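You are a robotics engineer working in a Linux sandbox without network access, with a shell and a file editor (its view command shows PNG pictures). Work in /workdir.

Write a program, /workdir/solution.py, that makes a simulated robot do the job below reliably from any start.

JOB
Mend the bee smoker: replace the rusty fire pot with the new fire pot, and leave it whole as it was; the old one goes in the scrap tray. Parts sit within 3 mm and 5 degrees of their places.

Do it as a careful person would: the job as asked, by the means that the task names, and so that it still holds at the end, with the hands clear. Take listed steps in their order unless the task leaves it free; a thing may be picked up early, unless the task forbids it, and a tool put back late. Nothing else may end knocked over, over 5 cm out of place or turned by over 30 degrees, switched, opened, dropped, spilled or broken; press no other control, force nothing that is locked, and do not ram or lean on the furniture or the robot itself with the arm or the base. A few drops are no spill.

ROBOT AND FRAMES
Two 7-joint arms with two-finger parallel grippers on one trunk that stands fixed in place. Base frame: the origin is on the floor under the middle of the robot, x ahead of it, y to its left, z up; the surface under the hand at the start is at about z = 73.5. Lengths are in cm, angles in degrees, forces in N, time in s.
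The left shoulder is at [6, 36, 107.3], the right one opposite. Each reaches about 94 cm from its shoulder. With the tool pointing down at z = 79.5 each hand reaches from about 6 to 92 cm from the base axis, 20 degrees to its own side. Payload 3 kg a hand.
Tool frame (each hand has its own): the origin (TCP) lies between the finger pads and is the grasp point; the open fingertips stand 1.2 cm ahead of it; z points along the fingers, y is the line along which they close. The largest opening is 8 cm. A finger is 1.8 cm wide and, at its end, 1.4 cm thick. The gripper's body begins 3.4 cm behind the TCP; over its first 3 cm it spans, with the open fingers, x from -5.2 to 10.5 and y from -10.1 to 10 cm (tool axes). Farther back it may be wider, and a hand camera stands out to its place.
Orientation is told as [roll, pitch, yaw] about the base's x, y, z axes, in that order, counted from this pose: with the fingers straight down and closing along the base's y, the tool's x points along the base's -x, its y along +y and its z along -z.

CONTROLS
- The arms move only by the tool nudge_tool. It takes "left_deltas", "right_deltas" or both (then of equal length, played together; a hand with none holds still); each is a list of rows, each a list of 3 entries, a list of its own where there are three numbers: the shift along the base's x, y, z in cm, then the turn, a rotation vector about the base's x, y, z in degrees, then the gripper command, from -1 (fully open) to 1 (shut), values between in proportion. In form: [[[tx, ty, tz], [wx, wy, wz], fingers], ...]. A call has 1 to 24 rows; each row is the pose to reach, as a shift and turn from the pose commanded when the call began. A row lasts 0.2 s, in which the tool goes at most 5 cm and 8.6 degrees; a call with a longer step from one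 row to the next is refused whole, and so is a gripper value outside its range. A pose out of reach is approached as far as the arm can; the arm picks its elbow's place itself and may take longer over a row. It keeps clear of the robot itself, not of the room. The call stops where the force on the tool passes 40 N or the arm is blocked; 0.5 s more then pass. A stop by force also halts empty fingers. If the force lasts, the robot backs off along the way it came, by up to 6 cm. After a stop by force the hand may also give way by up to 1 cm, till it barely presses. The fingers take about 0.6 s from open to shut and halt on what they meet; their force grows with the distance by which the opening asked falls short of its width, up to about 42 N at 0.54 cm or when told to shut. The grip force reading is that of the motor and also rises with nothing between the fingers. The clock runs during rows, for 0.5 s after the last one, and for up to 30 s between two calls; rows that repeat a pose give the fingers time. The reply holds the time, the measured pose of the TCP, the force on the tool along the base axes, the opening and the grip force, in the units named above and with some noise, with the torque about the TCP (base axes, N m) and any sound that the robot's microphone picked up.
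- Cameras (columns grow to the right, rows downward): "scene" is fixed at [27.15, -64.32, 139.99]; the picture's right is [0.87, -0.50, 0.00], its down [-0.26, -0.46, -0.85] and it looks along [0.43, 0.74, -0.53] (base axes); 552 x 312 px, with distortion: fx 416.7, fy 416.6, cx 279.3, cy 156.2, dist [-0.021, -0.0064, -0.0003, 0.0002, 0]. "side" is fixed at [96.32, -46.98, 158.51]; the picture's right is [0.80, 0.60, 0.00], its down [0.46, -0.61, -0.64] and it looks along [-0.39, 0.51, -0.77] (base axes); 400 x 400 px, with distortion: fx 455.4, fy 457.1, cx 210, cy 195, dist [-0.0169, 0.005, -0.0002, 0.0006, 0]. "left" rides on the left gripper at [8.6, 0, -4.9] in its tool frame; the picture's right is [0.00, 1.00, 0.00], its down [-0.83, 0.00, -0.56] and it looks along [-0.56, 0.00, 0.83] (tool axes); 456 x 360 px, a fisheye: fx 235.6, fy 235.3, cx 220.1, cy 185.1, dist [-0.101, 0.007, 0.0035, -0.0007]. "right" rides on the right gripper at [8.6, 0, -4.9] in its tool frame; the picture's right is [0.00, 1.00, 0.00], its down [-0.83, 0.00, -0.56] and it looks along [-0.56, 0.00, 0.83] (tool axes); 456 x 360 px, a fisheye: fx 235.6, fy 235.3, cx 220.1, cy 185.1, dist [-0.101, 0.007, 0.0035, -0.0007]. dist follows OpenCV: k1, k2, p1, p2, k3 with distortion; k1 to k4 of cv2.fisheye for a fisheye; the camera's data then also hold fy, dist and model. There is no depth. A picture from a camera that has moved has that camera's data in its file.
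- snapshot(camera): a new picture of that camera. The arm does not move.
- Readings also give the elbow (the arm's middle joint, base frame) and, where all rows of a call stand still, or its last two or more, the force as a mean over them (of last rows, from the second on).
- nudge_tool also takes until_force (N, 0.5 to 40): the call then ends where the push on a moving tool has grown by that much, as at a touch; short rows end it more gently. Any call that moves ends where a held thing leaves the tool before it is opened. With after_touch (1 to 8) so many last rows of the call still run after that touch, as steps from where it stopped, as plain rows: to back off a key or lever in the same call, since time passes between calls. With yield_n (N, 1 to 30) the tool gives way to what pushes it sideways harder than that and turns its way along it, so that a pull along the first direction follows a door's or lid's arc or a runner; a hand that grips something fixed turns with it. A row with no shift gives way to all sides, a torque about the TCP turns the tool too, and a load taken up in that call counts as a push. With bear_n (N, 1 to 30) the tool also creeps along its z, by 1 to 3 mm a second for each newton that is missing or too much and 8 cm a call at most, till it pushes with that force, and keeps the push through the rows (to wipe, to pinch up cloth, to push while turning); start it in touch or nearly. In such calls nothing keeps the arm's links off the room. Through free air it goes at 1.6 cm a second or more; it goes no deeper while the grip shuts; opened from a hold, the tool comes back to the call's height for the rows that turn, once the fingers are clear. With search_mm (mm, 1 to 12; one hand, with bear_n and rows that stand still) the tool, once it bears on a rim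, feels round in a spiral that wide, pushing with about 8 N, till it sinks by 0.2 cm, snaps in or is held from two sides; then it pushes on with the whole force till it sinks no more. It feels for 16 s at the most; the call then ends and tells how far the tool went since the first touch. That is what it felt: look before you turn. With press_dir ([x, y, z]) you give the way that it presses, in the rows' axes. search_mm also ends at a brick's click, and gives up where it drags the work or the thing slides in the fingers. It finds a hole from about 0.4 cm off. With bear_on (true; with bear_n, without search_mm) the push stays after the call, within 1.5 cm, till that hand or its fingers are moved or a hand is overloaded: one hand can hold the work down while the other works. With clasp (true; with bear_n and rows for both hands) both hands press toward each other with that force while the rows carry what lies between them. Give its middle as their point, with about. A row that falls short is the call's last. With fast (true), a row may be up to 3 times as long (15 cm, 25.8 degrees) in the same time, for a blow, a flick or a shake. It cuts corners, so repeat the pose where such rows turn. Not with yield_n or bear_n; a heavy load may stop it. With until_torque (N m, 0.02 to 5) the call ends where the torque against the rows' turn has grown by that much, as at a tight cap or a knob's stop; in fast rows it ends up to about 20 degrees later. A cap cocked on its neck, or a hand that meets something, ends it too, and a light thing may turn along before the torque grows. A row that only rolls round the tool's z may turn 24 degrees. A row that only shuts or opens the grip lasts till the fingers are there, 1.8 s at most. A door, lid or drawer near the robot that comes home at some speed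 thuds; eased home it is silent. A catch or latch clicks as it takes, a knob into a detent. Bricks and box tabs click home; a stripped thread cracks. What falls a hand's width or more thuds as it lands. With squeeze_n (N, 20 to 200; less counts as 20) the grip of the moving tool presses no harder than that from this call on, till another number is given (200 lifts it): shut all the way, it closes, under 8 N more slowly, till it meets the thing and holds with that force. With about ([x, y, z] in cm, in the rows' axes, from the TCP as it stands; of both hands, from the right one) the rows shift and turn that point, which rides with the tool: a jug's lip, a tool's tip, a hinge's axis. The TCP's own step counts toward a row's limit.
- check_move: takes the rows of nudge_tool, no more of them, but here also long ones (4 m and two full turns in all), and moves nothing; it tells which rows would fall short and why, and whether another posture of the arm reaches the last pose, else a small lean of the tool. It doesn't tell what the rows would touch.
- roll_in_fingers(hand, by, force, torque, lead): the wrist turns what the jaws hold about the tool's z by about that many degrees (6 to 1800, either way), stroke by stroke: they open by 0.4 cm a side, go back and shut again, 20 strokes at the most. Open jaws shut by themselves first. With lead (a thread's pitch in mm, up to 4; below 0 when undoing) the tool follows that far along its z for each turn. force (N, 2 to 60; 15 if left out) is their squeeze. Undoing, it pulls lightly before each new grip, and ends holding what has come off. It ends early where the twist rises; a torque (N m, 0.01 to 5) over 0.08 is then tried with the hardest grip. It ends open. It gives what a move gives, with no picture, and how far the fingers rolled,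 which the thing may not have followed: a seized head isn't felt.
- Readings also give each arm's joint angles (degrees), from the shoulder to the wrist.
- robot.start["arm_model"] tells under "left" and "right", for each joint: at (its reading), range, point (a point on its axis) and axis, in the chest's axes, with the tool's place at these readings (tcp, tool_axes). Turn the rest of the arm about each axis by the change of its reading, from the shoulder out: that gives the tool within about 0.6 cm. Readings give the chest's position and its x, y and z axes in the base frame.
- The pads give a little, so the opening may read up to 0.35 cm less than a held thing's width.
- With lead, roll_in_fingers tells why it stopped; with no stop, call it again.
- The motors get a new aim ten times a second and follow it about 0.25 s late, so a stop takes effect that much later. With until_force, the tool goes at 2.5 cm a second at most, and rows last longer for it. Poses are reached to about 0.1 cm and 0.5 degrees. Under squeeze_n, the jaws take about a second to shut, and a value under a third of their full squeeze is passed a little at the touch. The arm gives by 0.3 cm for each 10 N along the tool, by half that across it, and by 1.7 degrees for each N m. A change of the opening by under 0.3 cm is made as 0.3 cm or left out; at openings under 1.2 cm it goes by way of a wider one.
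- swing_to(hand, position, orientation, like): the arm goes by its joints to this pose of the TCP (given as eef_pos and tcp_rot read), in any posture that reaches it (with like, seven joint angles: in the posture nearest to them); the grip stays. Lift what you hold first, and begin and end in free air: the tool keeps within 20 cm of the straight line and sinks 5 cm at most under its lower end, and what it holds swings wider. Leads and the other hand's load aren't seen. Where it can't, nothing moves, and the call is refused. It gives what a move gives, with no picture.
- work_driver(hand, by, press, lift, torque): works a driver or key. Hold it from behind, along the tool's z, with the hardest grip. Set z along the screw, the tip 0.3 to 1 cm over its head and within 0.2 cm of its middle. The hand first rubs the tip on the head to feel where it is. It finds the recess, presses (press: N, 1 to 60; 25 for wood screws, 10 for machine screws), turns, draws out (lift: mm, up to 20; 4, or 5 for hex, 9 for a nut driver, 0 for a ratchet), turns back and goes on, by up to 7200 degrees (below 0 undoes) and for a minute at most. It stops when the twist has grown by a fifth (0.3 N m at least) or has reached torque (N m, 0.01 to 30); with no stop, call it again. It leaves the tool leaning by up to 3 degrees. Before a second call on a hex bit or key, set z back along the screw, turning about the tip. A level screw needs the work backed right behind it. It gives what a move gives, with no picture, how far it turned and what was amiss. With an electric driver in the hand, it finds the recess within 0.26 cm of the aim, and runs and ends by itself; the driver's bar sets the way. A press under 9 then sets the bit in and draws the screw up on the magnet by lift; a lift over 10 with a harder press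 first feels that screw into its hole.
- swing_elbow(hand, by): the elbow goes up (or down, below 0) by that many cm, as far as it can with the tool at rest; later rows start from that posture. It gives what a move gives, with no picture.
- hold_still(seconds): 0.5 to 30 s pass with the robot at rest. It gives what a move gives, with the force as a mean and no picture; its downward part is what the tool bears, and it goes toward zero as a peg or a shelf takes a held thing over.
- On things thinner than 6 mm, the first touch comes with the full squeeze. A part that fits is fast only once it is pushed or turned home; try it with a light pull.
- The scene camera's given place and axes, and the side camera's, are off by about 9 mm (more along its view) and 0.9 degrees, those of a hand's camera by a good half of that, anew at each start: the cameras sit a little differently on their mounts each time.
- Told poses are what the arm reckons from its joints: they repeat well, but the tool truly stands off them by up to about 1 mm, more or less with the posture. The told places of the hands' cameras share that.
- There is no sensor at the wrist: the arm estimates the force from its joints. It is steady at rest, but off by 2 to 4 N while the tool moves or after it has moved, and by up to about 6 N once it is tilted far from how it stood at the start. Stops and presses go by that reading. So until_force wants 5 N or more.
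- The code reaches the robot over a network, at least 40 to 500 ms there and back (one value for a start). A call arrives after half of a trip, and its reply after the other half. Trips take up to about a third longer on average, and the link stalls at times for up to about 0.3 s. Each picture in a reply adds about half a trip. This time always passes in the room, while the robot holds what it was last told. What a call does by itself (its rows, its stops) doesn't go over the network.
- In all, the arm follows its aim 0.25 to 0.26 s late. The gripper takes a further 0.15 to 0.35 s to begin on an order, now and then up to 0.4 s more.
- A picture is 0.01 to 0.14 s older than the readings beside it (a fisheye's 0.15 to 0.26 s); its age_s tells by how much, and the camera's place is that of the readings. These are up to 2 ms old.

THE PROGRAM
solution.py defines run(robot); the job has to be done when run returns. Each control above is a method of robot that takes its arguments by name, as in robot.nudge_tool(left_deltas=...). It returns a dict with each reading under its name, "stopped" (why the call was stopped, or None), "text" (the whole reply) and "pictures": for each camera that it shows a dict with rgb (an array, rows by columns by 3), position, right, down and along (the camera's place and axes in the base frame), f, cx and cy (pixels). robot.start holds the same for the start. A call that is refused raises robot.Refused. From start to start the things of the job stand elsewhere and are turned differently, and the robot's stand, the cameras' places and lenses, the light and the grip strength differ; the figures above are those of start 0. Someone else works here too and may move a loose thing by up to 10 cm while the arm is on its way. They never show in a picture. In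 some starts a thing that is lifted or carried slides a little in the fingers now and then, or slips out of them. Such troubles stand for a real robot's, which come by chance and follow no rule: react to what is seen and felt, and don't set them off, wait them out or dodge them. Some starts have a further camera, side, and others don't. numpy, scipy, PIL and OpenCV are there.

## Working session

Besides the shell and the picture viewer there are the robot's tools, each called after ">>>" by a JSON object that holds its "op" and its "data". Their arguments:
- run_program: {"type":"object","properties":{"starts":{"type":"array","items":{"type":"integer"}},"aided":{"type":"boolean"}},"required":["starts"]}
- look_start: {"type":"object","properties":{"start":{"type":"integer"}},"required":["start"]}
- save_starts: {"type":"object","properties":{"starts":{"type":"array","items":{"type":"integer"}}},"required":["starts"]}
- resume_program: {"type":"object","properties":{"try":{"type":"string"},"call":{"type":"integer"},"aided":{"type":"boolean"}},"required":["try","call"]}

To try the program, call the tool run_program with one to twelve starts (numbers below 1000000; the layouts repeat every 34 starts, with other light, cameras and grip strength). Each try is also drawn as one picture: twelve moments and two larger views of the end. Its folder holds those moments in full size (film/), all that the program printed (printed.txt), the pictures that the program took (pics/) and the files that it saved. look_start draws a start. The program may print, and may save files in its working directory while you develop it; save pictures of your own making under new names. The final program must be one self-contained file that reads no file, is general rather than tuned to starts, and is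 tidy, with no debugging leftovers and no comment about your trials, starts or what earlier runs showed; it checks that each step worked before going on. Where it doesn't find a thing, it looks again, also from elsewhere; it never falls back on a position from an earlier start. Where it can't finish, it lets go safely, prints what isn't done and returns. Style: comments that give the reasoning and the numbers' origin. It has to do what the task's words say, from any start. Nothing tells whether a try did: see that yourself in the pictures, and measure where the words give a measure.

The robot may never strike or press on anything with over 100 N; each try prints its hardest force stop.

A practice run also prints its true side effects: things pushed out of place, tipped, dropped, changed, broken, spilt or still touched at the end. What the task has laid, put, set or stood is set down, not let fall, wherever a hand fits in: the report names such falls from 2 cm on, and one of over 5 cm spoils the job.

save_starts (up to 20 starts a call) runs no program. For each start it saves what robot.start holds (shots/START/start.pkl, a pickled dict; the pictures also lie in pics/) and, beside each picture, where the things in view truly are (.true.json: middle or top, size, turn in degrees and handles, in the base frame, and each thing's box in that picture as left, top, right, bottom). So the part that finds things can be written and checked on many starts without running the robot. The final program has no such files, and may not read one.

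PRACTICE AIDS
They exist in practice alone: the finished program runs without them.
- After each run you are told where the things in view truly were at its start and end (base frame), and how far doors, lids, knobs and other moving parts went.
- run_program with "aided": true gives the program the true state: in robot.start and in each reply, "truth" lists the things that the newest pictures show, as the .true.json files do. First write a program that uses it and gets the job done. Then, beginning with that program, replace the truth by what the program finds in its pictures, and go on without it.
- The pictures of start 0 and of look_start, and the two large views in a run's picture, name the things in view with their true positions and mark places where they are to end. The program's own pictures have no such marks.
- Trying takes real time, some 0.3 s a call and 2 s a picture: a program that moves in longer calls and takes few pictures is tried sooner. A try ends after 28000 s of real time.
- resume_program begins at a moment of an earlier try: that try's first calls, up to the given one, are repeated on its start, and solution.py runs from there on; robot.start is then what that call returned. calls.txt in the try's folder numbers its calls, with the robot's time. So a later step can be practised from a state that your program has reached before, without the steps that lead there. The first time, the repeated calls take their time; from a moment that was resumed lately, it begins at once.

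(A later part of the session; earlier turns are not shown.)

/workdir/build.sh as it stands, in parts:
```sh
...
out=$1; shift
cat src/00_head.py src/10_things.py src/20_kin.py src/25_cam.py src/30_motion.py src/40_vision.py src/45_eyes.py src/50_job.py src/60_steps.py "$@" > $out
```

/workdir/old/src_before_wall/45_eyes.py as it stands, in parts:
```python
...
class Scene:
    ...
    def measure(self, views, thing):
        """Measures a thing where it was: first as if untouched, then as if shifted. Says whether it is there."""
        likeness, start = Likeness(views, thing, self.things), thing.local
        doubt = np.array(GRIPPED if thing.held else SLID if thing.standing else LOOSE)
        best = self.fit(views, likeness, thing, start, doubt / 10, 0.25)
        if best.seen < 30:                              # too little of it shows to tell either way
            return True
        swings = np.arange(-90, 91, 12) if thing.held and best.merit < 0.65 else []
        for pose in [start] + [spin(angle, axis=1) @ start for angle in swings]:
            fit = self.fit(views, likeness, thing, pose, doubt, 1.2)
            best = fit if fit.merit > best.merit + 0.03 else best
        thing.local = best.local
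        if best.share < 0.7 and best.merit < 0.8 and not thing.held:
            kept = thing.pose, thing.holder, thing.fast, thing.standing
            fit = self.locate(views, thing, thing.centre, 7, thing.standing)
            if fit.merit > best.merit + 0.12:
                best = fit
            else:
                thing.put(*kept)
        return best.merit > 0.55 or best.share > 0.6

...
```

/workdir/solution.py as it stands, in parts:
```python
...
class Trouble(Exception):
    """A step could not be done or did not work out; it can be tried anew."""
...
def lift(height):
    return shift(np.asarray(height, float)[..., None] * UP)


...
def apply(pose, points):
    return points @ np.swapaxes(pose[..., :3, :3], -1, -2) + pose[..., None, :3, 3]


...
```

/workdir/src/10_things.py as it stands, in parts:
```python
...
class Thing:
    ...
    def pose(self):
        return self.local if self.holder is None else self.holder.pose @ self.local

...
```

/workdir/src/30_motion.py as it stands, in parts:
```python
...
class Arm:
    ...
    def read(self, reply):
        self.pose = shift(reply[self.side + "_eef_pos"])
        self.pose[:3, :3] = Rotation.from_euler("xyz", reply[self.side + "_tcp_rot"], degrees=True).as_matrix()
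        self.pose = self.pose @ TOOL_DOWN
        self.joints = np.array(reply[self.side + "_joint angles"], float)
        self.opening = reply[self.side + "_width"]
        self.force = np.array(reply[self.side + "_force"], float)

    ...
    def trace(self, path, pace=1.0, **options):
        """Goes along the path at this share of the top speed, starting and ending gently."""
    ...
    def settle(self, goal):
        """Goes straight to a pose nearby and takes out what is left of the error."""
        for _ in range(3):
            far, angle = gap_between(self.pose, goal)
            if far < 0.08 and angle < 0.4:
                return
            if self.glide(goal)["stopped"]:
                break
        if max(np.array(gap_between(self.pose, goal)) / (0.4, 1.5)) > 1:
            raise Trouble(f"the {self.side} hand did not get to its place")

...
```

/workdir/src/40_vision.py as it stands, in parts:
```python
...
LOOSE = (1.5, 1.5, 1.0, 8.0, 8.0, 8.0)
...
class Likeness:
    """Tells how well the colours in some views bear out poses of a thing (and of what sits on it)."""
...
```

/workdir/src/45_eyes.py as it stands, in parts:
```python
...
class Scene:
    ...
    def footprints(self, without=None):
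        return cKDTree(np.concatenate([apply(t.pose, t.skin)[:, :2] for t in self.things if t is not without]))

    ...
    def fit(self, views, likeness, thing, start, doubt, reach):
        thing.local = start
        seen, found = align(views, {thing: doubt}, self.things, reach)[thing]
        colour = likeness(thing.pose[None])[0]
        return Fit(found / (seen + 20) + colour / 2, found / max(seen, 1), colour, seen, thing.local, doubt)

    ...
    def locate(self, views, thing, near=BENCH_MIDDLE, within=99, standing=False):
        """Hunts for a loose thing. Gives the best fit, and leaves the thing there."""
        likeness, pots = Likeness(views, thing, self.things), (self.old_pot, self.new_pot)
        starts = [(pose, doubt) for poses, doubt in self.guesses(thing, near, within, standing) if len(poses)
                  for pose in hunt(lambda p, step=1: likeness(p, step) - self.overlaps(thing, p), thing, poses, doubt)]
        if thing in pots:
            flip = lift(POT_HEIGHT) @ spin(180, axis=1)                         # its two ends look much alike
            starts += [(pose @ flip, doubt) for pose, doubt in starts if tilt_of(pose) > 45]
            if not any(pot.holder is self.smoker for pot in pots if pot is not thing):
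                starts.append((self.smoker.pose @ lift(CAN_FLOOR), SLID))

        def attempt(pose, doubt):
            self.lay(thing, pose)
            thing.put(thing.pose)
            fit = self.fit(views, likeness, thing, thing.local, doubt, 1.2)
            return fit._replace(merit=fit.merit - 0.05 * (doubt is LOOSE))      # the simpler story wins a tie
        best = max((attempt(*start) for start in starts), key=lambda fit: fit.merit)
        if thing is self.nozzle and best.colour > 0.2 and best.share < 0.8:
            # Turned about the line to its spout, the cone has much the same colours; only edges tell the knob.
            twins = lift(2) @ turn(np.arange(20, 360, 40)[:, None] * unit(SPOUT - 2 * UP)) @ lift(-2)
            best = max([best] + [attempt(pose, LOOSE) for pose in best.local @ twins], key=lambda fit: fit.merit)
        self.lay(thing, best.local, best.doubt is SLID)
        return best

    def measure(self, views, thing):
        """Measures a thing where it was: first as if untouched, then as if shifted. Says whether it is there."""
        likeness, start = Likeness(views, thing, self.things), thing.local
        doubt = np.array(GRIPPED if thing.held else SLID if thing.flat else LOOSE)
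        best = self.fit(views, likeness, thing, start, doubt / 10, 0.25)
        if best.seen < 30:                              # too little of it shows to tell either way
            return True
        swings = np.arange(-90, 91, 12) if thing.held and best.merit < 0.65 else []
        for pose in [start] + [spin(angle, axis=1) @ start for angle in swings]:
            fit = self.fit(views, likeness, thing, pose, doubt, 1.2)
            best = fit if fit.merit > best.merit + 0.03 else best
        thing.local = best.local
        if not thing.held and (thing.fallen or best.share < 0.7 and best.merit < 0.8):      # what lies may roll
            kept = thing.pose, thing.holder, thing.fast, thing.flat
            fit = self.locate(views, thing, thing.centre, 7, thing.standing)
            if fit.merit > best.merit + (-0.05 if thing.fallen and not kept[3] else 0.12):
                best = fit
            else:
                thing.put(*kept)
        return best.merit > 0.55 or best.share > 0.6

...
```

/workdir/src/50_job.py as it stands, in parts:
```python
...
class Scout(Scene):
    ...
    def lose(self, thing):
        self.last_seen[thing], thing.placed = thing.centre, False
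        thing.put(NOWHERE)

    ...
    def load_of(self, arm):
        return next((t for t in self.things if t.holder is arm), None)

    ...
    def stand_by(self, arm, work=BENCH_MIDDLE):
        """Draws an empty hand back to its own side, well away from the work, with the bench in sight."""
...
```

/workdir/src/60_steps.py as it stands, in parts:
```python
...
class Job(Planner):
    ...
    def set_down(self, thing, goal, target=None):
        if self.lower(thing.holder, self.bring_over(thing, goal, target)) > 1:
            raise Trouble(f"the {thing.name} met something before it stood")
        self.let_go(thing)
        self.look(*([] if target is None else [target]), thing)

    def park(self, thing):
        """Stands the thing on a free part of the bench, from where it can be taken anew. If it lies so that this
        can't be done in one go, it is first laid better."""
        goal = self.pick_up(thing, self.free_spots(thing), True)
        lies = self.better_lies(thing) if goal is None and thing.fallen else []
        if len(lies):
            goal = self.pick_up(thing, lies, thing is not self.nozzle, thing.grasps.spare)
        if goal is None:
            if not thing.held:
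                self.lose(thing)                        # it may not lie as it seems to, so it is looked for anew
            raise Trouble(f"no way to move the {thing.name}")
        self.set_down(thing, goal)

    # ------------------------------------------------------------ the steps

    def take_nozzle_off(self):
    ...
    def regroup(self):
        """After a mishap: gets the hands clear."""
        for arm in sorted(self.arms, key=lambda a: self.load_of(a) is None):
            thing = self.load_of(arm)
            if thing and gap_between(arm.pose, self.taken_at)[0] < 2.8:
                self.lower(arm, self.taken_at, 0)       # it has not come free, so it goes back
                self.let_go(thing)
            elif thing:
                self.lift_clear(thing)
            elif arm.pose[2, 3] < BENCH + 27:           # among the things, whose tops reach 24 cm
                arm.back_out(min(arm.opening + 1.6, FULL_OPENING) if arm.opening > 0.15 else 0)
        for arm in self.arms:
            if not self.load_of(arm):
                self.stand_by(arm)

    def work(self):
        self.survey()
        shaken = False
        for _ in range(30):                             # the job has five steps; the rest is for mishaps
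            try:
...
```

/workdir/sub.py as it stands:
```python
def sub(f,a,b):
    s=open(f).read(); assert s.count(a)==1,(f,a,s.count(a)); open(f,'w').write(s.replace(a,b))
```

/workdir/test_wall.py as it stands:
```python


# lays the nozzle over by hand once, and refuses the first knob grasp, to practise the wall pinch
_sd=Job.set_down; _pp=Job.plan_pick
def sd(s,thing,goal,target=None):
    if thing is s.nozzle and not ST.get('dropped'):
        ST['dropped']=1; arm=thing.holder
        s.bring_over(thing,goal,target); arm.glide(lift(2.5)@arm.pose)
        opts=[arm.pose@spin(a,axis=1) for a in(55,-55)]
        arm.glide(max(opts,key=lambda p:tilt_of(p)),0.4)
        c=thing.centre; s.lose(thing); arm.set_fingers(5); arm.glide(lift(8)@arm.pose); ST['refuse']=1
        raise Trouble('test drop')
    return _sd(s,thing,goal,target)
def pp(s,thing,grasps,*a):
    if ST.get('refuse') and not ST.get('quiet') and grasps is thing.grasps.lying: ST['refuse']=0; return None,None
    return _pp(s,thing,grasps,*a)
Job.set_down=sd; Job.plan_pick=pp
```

```bash
cd /workdir && cat > e5.py <<'EOF'
from sub import sub
T,V,E,J,S,M='src/10_things.py','src/40_vision.py','src/45_eyes.py','src/50_job.py','src/60_steps.py','src/30_motion.py'
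sub(S,'''        for _ in range(3):
            height = arm.pose[2, 3]
            reply = arm.trace([lift(-beyond) @ goal], 0.11, until_force=6)
            # The force reading drifts in motion, so a stop is believed only if the hand will not go on.
            if not reply["stopped"] or arm.pose[2, 3] - goal[2, 3] < 0.25 or height - arm.pose[2, 3] < 0.3:
                break
''','''        # The force reading jumps by several N as a motion begins, so an early stop is tested with a firmer push.
        for force in (6, 9, 13):
            reply = arm.trace([lift(-beyond) @ goal], 0.11, until_force=force)
            if not reply["stopped"] or arm.pose[2, 3] - goal[2, 3] < 0.3:
                break
''')
sub(E,'''        if not thing.held and (thing.fallen or best.share < 0.7 and best.merit < 0.8):      # what lies may roll
''','''        if best.share < 0.7 and best.merit < 0.8 and not thing.held:
''')
sub(E,'''best.merit + (-0.05 if thing.fallen and not kept[3] else 0.12):''','best.merit + 0.12:')
sub(E,'''            return fit._replace(merit=fit.merit - 0.05 * (doubt is LOOSE))      # the simpler story wins a tie
''','''            # A thing rests flat unless another one props it up, and even then the simpler story wins a tie.
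            propped = others.query(apply(thing.pose, thing.skin)[:, :2])[0].min() < 1
            return fit._replace(merit=fit.merit - (doubt is LOOSE) * (0.05 if propped else 0.25))
''')
sub(E,'''        likeness, pots = Likeness(views, thing, self.things), (self.old_pot, self.new_pot)
''','''        likeness, others = Likeness(views, thing, self.things), self.footprints(thing)
        pots = (self.old_pot, self.new_pot)
''')
sub(S,'''            raise Trouble(f"no way to move the {thing.name}")
        self.set_down(thing, goal)
''','''            raise Trouble(f"no way to move the {thing.name}")
        self.set_down(thing, goal)
        if thing.fallen:
            self.regroup()
''')
sub(S,'''        """After a mishap: gets the hands clear."""
''','''        """Gets the hands clear. What lies on its side may have rolled, so it has to be found anew."""
''')
sub(S,'''            if not self.load_of(arm):
                self.stand_by(arm)

''','''            if not self.load_of(arm):
                self.stand_by(arm)
        for thing in self.things:
            if thing.fallen and not thing.held:
                self.lose(thing)

''')
EOF
python e5.py; ./build.sh solution.py dbg.py test_wall.py && python -c "import ast;ast.parse(open('solution.py').read())"
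```

```text
(no output)
```

>>> {"op": "run_program", "data": {"starts": [102,105,107,117,119,121,122,123], "aided": true}}

```text
start 102: the program ran to its end; ended at 591 s after 241 calls; force stops 0; side effects: none; picture: runs/033_start102/film.png
truly, at the start (base frame, cm): bee smoker middle [73.9, -18.1, 79.9], turned -97.0 degrees; new fire pot middle [63.5, -19.2, 80.7], turned -79.0 degrees; smoker nozzle middle [74.4, -14.1, 91.0], turned -97.0 degrees; porch scrap top [66.8, 19.1, 73.9], turned -102.0 degrees; scrap tray middle [66.8, 19.1, 75.0], turned -102.0 degrees
truly, at the end (base frame, cm): bee smoker middle [73.9, -17.7, 79.9], turned -98.0 degrees; new fire pot middle [74.4, -14.3, 81.2], turned -74.0 degrees; smoker nozzle middle [74.4, -13.7, 91.0], turned -97.0 degrees; rusty fire pot middle [66.9, 18.8, 81.2], turned -74.0 degrees; porch scrap top [66.9, 18.9, 73.9], turned -102.0 degrees; scrap tray middle [66.9, 18.9, 75.0], turned -102.0 degrees
END nozzle [ 0.07 -0.06  0.  ] yaw 1.0 tilt 0 cpu 175 ['test drop', 'fingers met something on way down to nozzle', 'nozzle is not where it was', 'rusty pot slipped']

start 105: the program ran to its end; ended at 501 s after 183 calls; force stops 0; side effects: none; picture: runs/033_start105/film.png
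truly, at the start (base frame, cm): bee smoker middle [73.5, -18.7, 79.9], turned -160.0 degrees; new fire pot middle [75.1, -38.4, 80.7], turned -151.0 degrees; smoker nozzle middle [77.3, -17.4, 91.0], turned -160.0 degrees; porch scrap top [62.7, 6.0, 73.9], turned -65.0 degrees; scrap tray middle [62.7, 6.0, 75.0], turned -65.0 degrees
truly, at the end (base frame, cm): bee smoker middle [74.8, -18.4, 79.9], turned -160.0 degrees; new fire pot middle [78.2, -17.2, 81.2], turned -139.0 degrees; smoker nozzle middle [78.6, -17.0, 91.0], turned -159.0 degrees; rusty fire pot middle [62.7, 5.8, 81.2], turned -141.0 degrees; porch scrap top [62.7, 6.0, 73.9], turned -65.0 degrees
END nozzle [ 0.05 -0.02  0.  ] yaw 1.0 tilt 0 cpu 149 ['test drop', 'no way to move nozzle', 'nozzle has been moved', 'nozzle has been moved']

start 107: the program ran to its end; ended at 445 s after 191 calls; force stops 0; side effects: none; picture: runs/033_start107/film.png
truly, at the start (base frame, cm): bee smoker middle [69.9, -18.9, 79.9], turned -111.0 degrees; new fire pot middle [84.6, -33.3, 80.7], turned -51.0 degrees; smoker nozzle middle [71.4, -15.1, 91.0], turned -111.0 degrees; porch scrap top [68.6, 9.6, 73.9], turned -67.0 degrees; scrap tray middle [68.6, 9.6, 75.0], turned -67.0 degrees
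truly, at the end (base frame, cm): bee smoker middle [70.3, -17.8, 79.9], turned -111.0 degrees; new fire pot middle [71.7, -14.5, 81.2], turned -39.0 degrees; smoker nozzle middle [71.7, -14.0, 91.0], turned -111.0 degrees; rusty fire pot middle [68.7, 9.4, 81.2], turned -97.0 degrees; porch scrap top [68.6, 9.6, 73.9], turned -67.0 degrees
END nozzle [ 0.05 -0.05  0.  ] yaw 0.0 tilt 0 cpu 104 ['test drop', 'rusty pot slipped']

start 117: the program ran to its end; ended at 458 s after 193 calls; force stops 0; side effects: none; picture: runs/033_start117/film.png
truly, at the start (base frame, cm): bee smoker middle [70.9, -9.0, 79.9], turned -89.0 degrees; new fire pot middle [77.6, -27.0, 80.7], turned 48.0 degrees; smoker nozzle middle [70.8, -4.9, 91.0], turned -89.0 degrees; porch scrap top [62.5, 12.0, 73.9], turned -109.0 degrees; scrap tray middle [62.5, 12.0, 75.0], turned -109.0 degrees
truly, at the end (base frame, cm): bee smoker middle [71.0, -8.2, 79.9], turned -89.0 degrees; new fire pot middle [70.8, -4.5, 81.2], turned 58.0 degrees; smoker nozzle middle [70.9, -4.2, 91.0], turned -89.0 degrees; rusty fire pot middle [62.6, 11.9, 81.2], turned -79.0 degrees; porch scrap top [62.5, 12.0, 73.9], turned -109.0 degrees; scrap tray middle [62.5, 12.0, 75.0], turned -109.0 degrees
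END nozzle [ 0.1  -0.03  0.  ] yaw 0.0 tilt 0 cpu 108 ['test drop', 'nozzle has been moved']

start 119: the program ran to its end; ended at 760 s after 279 calls; force stops 1, the hardest at 40 N; side effects: none; picture: runs/033_start119/film.png
truly, at the start (base frame, cm): bee smoker middle [65.9, -4.0, 79.9], turned -115.0 degrees; new fire pot middle [51.4, -16.4, 80.7], turned -40.0 degrees; smoker nozzle middle [67.6, -0.3, 91.0], turned -115.0 degrees; porch scrap top [61.3, 23.9, 73.9], turned -90.0 degrees; scrap tray middle [61.3, 23.9, 75.0], turned -90.0 degrees
truly, at the end (base frame, cm): bee smoker middle [66.6, -2.5, 79.9], turned -115.0 degrees; new fire pot middle [68.0, 0.8, 81.2], turned -30.0 degrees; smoker nozzle middle [68.4, 1.1, 91.0], turned -115.0 degrees; rusty fire pot middle [61.3, 23.9, 81.2], turned -104.0 degrees; porch scrap top [61.3, 23.9, 73.9], turned -90.0 degrees; scrap tray middle [61.3, 23.9, 75.0], turned -90.0 degrees
END nozzle [0.08 0.11 0.  ] yaw 0.0 tilt 1 cpu 195 ['nozzle is not where it was', 'test drop', 'fingers missed nozzle', 'nozzle slipped', 'rusty pot is not where it was', 'right hand did not get to its place']

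start 121: the program ran to its end; ended at 395 s after 175 calls; force stops 0; side effects: none; picture: runs/033_start121/film.png
truly, at the start (base frame, cm): bee smoker middle [69.6, -11.0, 79.9], turned -89.0 degrees; new fire pot middle [66.7, -32.9, 80.7], turned -101.0 degrees; smoker nozzle middle [69.5, -7.0, 91.0], turned -89.0 degrees; porch scrap top [75.4, 13.1, 73.9], turned -64.0 degrees; scrap tray middle [75.4, 13.1, 75.0], turned -64.0 degrees
truly, at the end (base frame, cm): bee smoker middle [69.6, -10.3, 79.9], turned -90.0 degrees; new fire pot middle [69.6, -6.8, 81.2], turned -78.0 degrees; smoker nozzle middle [69.6, -6.3, 91.0], turned -91.0 degrees; rusty fire pot middle [75.4, 13.0, 81.2], turned -80.0 degrees; porch scrap top [75.4, 13.1, 73.9], turned -64.0 degrees
END nozzle [0.1 0.  0. ] yaw -1.0 tilt 0 cpu 88 ['test drop']

start 122: the program ran to its end; ended at 428 s after 171 calls; force stops 0; side effects: none; picture: runs/033_start122/film.png
truly, at the start (base frame, cm): bee smoker middle [67.4, 6.9, 79.9], turned -76.0 degrees; new fire pot middle [52.7, -1.5, 80.7], turned -41.0 degrees; smoker nozzle middle [66.5, 10.9, 91.0], turned -76.0 degrees; porch scrap top [52.0, 29.2, 73.9], turned -74.0 degrees; scrap tray middle [52.0, 29.2, 75.0], turned -74.0 degrees
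truly, at the end (base frame, cm): bee smoker middle [67.4, 7.4, 79.9], turned -77.0 degrees; new fire pot middle [66.6, 10.8, 81.2], turned -36.0 degrees; smoker nozzle middle [66.5, 11.3, 91.0], turned -77.0 degrees; rusty fire pot middle [52.0, 29.1, 81.2], turned -58.0 degrees; porch scrap top [52.0, 29.2, 73.9], turned -74.0 degrees; scrap tray middle [52.0, 29.2, 75.0], turned -74.0 degrees
END nozzle [0.1 0.  0. ] yaw 0.0 tilt 0 cpu 83 ['test drop', 'nozzle slipped']

start 123: the program ran to its end; ended at 370 s after 165 calls; force stops 0; side effects: none; picture: runs/033_start123/film.png
truly, at the start (base frame, cm): bee smoker middle [79.7, -9.0, 79.9], turned -59.0 degrees; new fire pot middle [83.4, -25.4, 80.7], turned -165.0 degrees; smoker nozzle middle [77.6, -5.6, 91.0], turned -59.0 degrees; porch scrap top [62.7, 13.9, 73.9], turned -126.0 degrees; scrap tray middle [62.7, 13.9, 75.0], turned -126.0 degrees
truly, at the end (base frame, cm): bee smoker middle [79.3, -8.0, 79.9], turned -58.0 degrees; new fire pot middle [77.4, -5.0, 81.2], turned -149.0 degrees; smoker nozzle middle [77.1, -4.6, 91.0], turned -58.0 degrees; rusty fire pot middle [62.7, 14.0, 81.2], turned -37.0 degrees; porch scrap top [62.7, 13.9, 73.9], turned -126.0 degrees; scrap tray middle [62.7, 13.9, 75.0], turned -126.0 degrees
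END nozzle [ 0.05 -0.06  0.  ] yaw 0.0 tilt 0 cpu 88 ['nozzle slipped', 'nozzle slipped']
```

```bash
cd /workdir && for s in 119 102 105; do echo == $s; grep -v "locate leaflet" runs/033_start$s/log.txt | cut -c1-160 | sed -n '1,/fit_new_pot/p' | head -110; done
```

```text
== 119
survey  [call 0 t 0 view 2]
      locate smoker 0.64 share 0.49 col 0.33 n 856 [65.9 -3.6 79.9] 0
take_nozzle_off  [call 17 t 43 view 10]
      call 30 t 85.4  ['heard: pop']
Trouble: the nozzle is not where it was
regroup  [call 32 t 85 view 16]
   lower 0.82
   shut 0.0
      OFF look view 17 nozzle  [-0.08  0.08  0.26] yaw 2.0 tilt 13 believed 12.3
park nozzle [call 43 t 112 view 18]
   pick nozzle right (12, 2.28)
Trouble: test drop
regroup  [call 62 t 160 view 24]
find nozzle [call 65 t 168 view 24]
      locate nozzle 1.04 share 0.75 col 0.80 n 123 [31.2 -5.8 76.4] 112
      locate nozzle 0.90 share 0.61 col 0.80 n 99 [33.7 -1.5 76.5] 111
   found nozzle [33.73 -1.5  76.46] tilt 111
      OFF find view 26 nozzle  [-0.43 -6.    0.05] yaw 0 tilt 112 believed 111.4
      locate nozzle 0.99 share 0.66 col 0.80 n 161 [31.3 -6.  76.4] 112
      OFF look view 28 nozzle  [ 1.83 -1.37  0.06] yaw 0 tilt 112 believed 111.5
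park nozzle [call 72 t 180 view 29]
   lies 12
   pick nozzle left (135, 0.5)
      OFF look view 30 nozzle  [ 1.99 -1.05  0.06] yaw 0 tilt 112 believed 111.5
   shut 0.0
Trouble: the fingers missed the nozzle
regroup  [call 81 t 223 view 31]
   shut 0.0
find nozzle [call 85 t 235 view 31]
      locate nozzle 1.02 share 0.72 col 0.80 n 123 [31.2 -5.7 76.5] 111
      locate nozzle 1.24 share 0.90 col 0.84 n 203 [33.3 -7.7 76.4] 112
   found nozzle [33.33 -7.67 76.44] tilt 112
park nozzle [call 94 t 253 view 37]
   pick nozzle left (90, 2.28)
      locate nozzle 0.55 share 0.28 col 0.61 n 156 [36.4 -3.3 77.3] 90
      call 109 t 304.0 stopped in row 5 (left hand): the held thing left the tool; the commanded pose is now the  []
Trouble: the nozzle slipped out of the fingers
regroup  [call 109 t 304 view 41]
   shut 0.0
find nozzle [call 113 t 316 view 41]
      locate nozzle 0.79 share 0.88 col 0.61 n 106 [41.1 -5.9 74.8] 140
      locate nozzle 0.84 share 0.61 col 0.56 n 228 [42.  -6.9 77.3] 90
   found nozzle [41.97 -6.92 77.28] tilt 90
      OFF find view 44 nozzle  [-0.51 -0.07  0.29] yaw 0 tilt 85 believed 90.2
      locate rusty fire pot 0.53 share 0.55 col 0.28 n 51 [67.9  0.5 81.2] 0
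Trouble: the rusty fire pot is not where it was
regroup  [call 121 t 331 view 47]
find nozzle [call 123 t 341 view 47]
      locate nozzle 0.76 share 0.85 col 0.58 n 107 [41.2 -5.9 74.9] 139
      locate nozzle 0.79 share 0.55 col 0.57 n 198 [42.   0.3 76.5] 112
      locate nozzle 0.76 share 0.56 col 0.46 n 363 [40.3 -6.8 77.3] 90
      locate nozzle 0.97 share 0.63 col 0.78 n 199 [41.6 -7.3 77.3] 90
   found nozzle [41.6  -7.3  77.27] tilt 90
      OFF find view 52 nozzle  [-0.14  0.31  0.3 ] yaw 0 tilt 85 believed 90.0
find rusty fire pot [call 134 t 380 view 53]
      locate rusty fire pot 0.90 share 0.78 col 0.55 n 79 [68.   0.5 81.2] 0
      locate rusty fire pot 1.20 share 0.91 col 0.81 n 136 [68.1  0.5 81.2] 0
   found rusty fire pot [68.07  0.46 81.15] tilt 0
      locate nozzle 0.73 share 0.60 col 0.41 n 137 [40.  -6.5 76.5] 112
      OFF look view 58 nozzle  [-0.52 -0.13  0.3 ] yaw 0 tilt 85 believed 90.0
park nozzle [call 143 t 400 view 59]
   pick nozzle right (90, 2.28)
      locate nozzle 0.70 share 0.80 col 0.40 n 269 [41.4 -7.  77.7] 84
      OFF look view 60 nozzle  [-0.54 -0.07  0.3 ] yaw 0 tilt 85 believed 90.0
      call 148 t 421.9 stopped in row 5 (right hand): the force on the tool passed its limit at 40 N (the reading []
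Trouble: the right hand did not get to its place
regroup  [call 148 t 422 view 61]
find nozzle [call 151 t 431 view 61]
      locate nozzle 0.95 share 0.71 col 0.71 n 109 [44.8 -6.8 76.5] 112
      locate nozzle 1.25 share 0.91 col 0.85 n 208 [46.7 -8.7 76.5] 112
   found nozzle [46.72 -8.72 76.48] tilt 112
park nozzle [call 159 t 447 view 67]
   pick nozzle None None
   lies 12
   pick nozzle right (135, 0.5)
   shut 0.42
regroup  [call 179 t 506 view 75]
find nozzle [call 182 t 518 view 75]
      locate nozzle 0.88 share 0.88 col 0.75 n 116 [41.9  0.2 76. ] 119
      locate nozzle 1.22 share 0.88 col 0.85 n 208 [41.8  0.  76.5] 111
   found nozzle [41.76  0.01 76.49] tilt 111
park nozzle [call 188 t 533 view 79]
   pick nozzle right (90, 2.28)
scrap_old_pot  [call 210 t 587 view 87]
   pick rusty fire pot left (0, 5.84)
fit_new_pot  [call 227 t 630 view 93]
== 102
survey  [call 0 t 0 view 2]
take_nozzle_off  [call 18 t 40 view 10]
      call 30 t 74.8  ['heard: pop']
park nozzle [call 35 t 85 view 16]
Trouble: test drop
regroup  [call 43 t 108 view 18]
find nozzle [call 46 t 116 view 18]
      locate nozzle 1.04 share 0.82 col 0.72 n 96 [71.7  0.7 77.3] 90
      locate nozzle 1.17 share 0.93 col 0.75 n 184 [72.2  1.3 77.5] 84
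   found nozzle [72.21  1.31 77.54] tilt 84
park nozzle [call 54 t 129 view 24]
   lies 12
   pick nozzle right (135, 0.5)
   shut 0.44
regroup  [call 73 t 196 view 32]
find nozzle [call 76 t 206 view 32]
      locate nozzle 0.94 share 0.78 col 0.54 n 115 [61.7 -2.7 76.5] 111
      locate nozzle 0.70 share 0.70 col 0.63 n 185 [61.2 -2.3 75.2] 128
      locate nozzle 0.84 share 0.61 col 0.52 n 318 [61.5 -2.7 76.4] 112
      locate nozzle 0.97 share 0.62 col 0.80 n 210 [61.4 -2.3 76.4] 111
   found nozzle [61.44 -2.34 76.45] tilt 111
      OFF find view 37 nozzle  [-1.25 -0.71  1.06] yaw 0 tilt 85 believed 111.4
park nozzle [call 87 t 244 view 38]
   pick nozzle None None
   lies 12
   pick nozzle right (135, 0.5)
      OFF look view 39 nozzle  [-1.39 -0.43  1.06] yaw 0 tilt 85 believed 111.4
   lower 1.37
Trouble: the fingers met something on the way down to the nozzle
regroup  [call 95 t 278 view 40]
find nozzle [call 98 t 288 view 40]
      locate nozzle 1.00 share 0.74 col 0.73 n 121 [56.6 -3.7 77.3] 90
      locate nozzle 1.19 share 0.84 col 0.85 n 204 [54.6 -4.8 76.5] 111
   found nozzle [54.59 -4.84 76.47] tilt 111
park nozzle [call 106 t 301 view 46]
   pick nozzle left (90, 2.28)
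      locate nozzle 0.63 share 0.48 col 0.39 n 225 [56.6 -3.8 77.2] 90
      OFF look view 47 nozzle  [0.28 0.06 0.04] yaw 0 tilt 112 believed 111.5
   lower 0.29
Trouble: the nozzle is not where it was
regroup  [call 119 t 331 view 50]
find nozzle [call 124 t 349 view 50]
      locate nozzle 1.00 share 0.74 col 0.72 n 121 [56.6 -3.6 77.3] 90
      locate nozzle 1.22 share 0.87 col 0.85 n 203 [54.5 -4.8 76.5] 111
   found nozzle [54.53 -4.79 76.47] tilt 111
park nozzle [call 132 t 363 view 56]
   pick nozzle left (90, 2.28)
      locate nozzle 0.59 share 0.46 col 0.34 n 223 [56.5 -3.9 77.3] 90
   lower 0.3
      OFF look view 61 nozzle held [ 0.02  0.25 -0.  ] yaw 1.1 tilt 1 believed 0.3
scrap_old_pot  [call 156 t 418 view 64]
   pick rusty fire pot right (12, 5.84)
      call 165 t 439.8 stopped in row 7 (right hand): the held thing left the tool; the commanded pose is now the []
Trouble: the rusty fire pot slipped out of the fingers
regroup  [call 165 t 440 view 66]
find rusty fire pot [call 168 t 447 view 66]
      locate rusty fire pot 0.80 share 0.73 col 0.50 n 62 [ 74.3 -14.5  81.2] 0
      locate rusty fire pot 1.22 share 0.94 col 0.80 n 137 [ 74.4 -14.2  81.2] 0
   found rusty fire pot [ 74.38 -14.2   81.15] tilt 0
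scrap_old_pot  [call 176 t 459 view 72]
   pick rusty fire pot right (12, 5.84)
fit_new_pot  [call 193 t 495 view 78]
== 105
survey  [call 0 t 0 view 2]
take_nozzle_off  [call 20 t 55 view 10]
      call 35 t 106.8  ['heard: pop']
park nozzle [call 39 t 112 view 16]
Trouble: test drop
regroup  [call 47 t 138 view 18]
find nozzle [call 51 t 149 view 18]
      locate nozzle 0.98 share 0.92 col 0.38 n 117 [ 59.9 -23.7  77.3] 90
      locate nozzle 0.89 share 0.62 col 0.76 n 181 [ 64.6 -26.2  74.3] 150
   found nozzle [ 64.56 -26.23  74.28] tilt 150
      OFF find view 21 nozzle  [-4.74  2.48  2.93] yaw 0 tilt 90 believed 149.5
      OFF look view 23 nozzle  [-4.68  2.43  3.02] yaw 0 tilt 90 believed 149.1
park nozzle [call 59 t 164 view 24]
   lies 0
Trouble: no way to move the nozzle
regroup  [call 59 t 164 view 24]
find nozzle [call 61 t 184 view 24]
      locate nozzle 0.92 share 0.86 col 0.35 n 127 [ 60.  -23.8  77.2] 90
      locate nozzle 0.90 share 0.62 col 0.80 n 182 [ 67.  -25.9  75.6] 114
   found nozzle [ 67.03 -25.88  75.59] tilt 114
      OFF find view 27 nozzle  [-7.14  2.1   1.66] yaw 0 tilt 90 believed 114.4
      locate nozzle 0.82 share 0.65 col 0.63 n 127 [ 67.1 -24.1  76.4] 100
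      OFF look view 29 nozzle  [-7.42  0.99  1.87] yaw 0 tilt 90 believed 109.6
park nozzle [call 69 t 199 view 30]
   pick nozzle None None
   lies 12
   pick nozzle right (135, 0.5)
      OFF look view 31 nozzle  [-1.6  -0.46  2.38] yaw 0 tilt 90 believed 135.7
Trouble: the nozzle has been moved
regroup  [call 72 t 226 view 32]
find nozzle [call 75 t 239 view 32]
      locate nozzle 0.91 share 0.85 col 0.35 n 126 [ 59.9 -23.8  77.3] 90
      locate nozzle 0.93 share 0.65 col 0.79 n 183 [ 66.3 -23.2  75.3] 124
   found nozzle [ 66.28 -23.21  75.29] tilt 124
      OFF find view 35 nozzle  [-6.41 -0.4   1.95] yaw 0 tilt 90 believed 123.8
      locate nozzle 0.85 share 0.63 col 0.70 n 135 [ 66.5 -24.7  75.2] 118
      OFF look view 37 nozzle  [-5.6  -0.19  2.03] yaw 0 tilt 90 believed 129.8
park nozzle [call 83 t 255 view 38]
   pick nozzle None None
   lies 12
   pick nozzle right (135, 0.5)
      OFF look view 39 nozzle  [-7.86  2.39  0.88] yaw 0 tilt 90 believed 97.2
Trouble: the nozzle has been moved
regroup  [call 86 t 278 view 40]
find nozzle [call 89 t 289 view 40]
      locate nozzle 0.80 share 0.63 col 0.62 n 120 [ 64.7 -25.6  73.6] 151
      locate nozzle 0.82 share 0.56 col 0.72 n 217 [ 67.2 -25.2  76.7] 101
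   found nozzle [ 67.24 -25.23  76.66] tilt 101
      OFF find view 43 nozzle  [-7.32  1.51  0.64] yaw 0 tilt 90 believed 100.6
      locate nozzle 0.92 share 0.81 col 0.40 n 154 [ 59.9 -23.8  77.3] 90
park nozzle [call 97 t 304 view 46]
   pick nozzle right (65, 2.28)
scrap_old_pot  [call 118 t 353 view 54]
   pick rusty fire pot right (0, 5.84)
fit_new_pot  [call 136 t 392 view 60]
```

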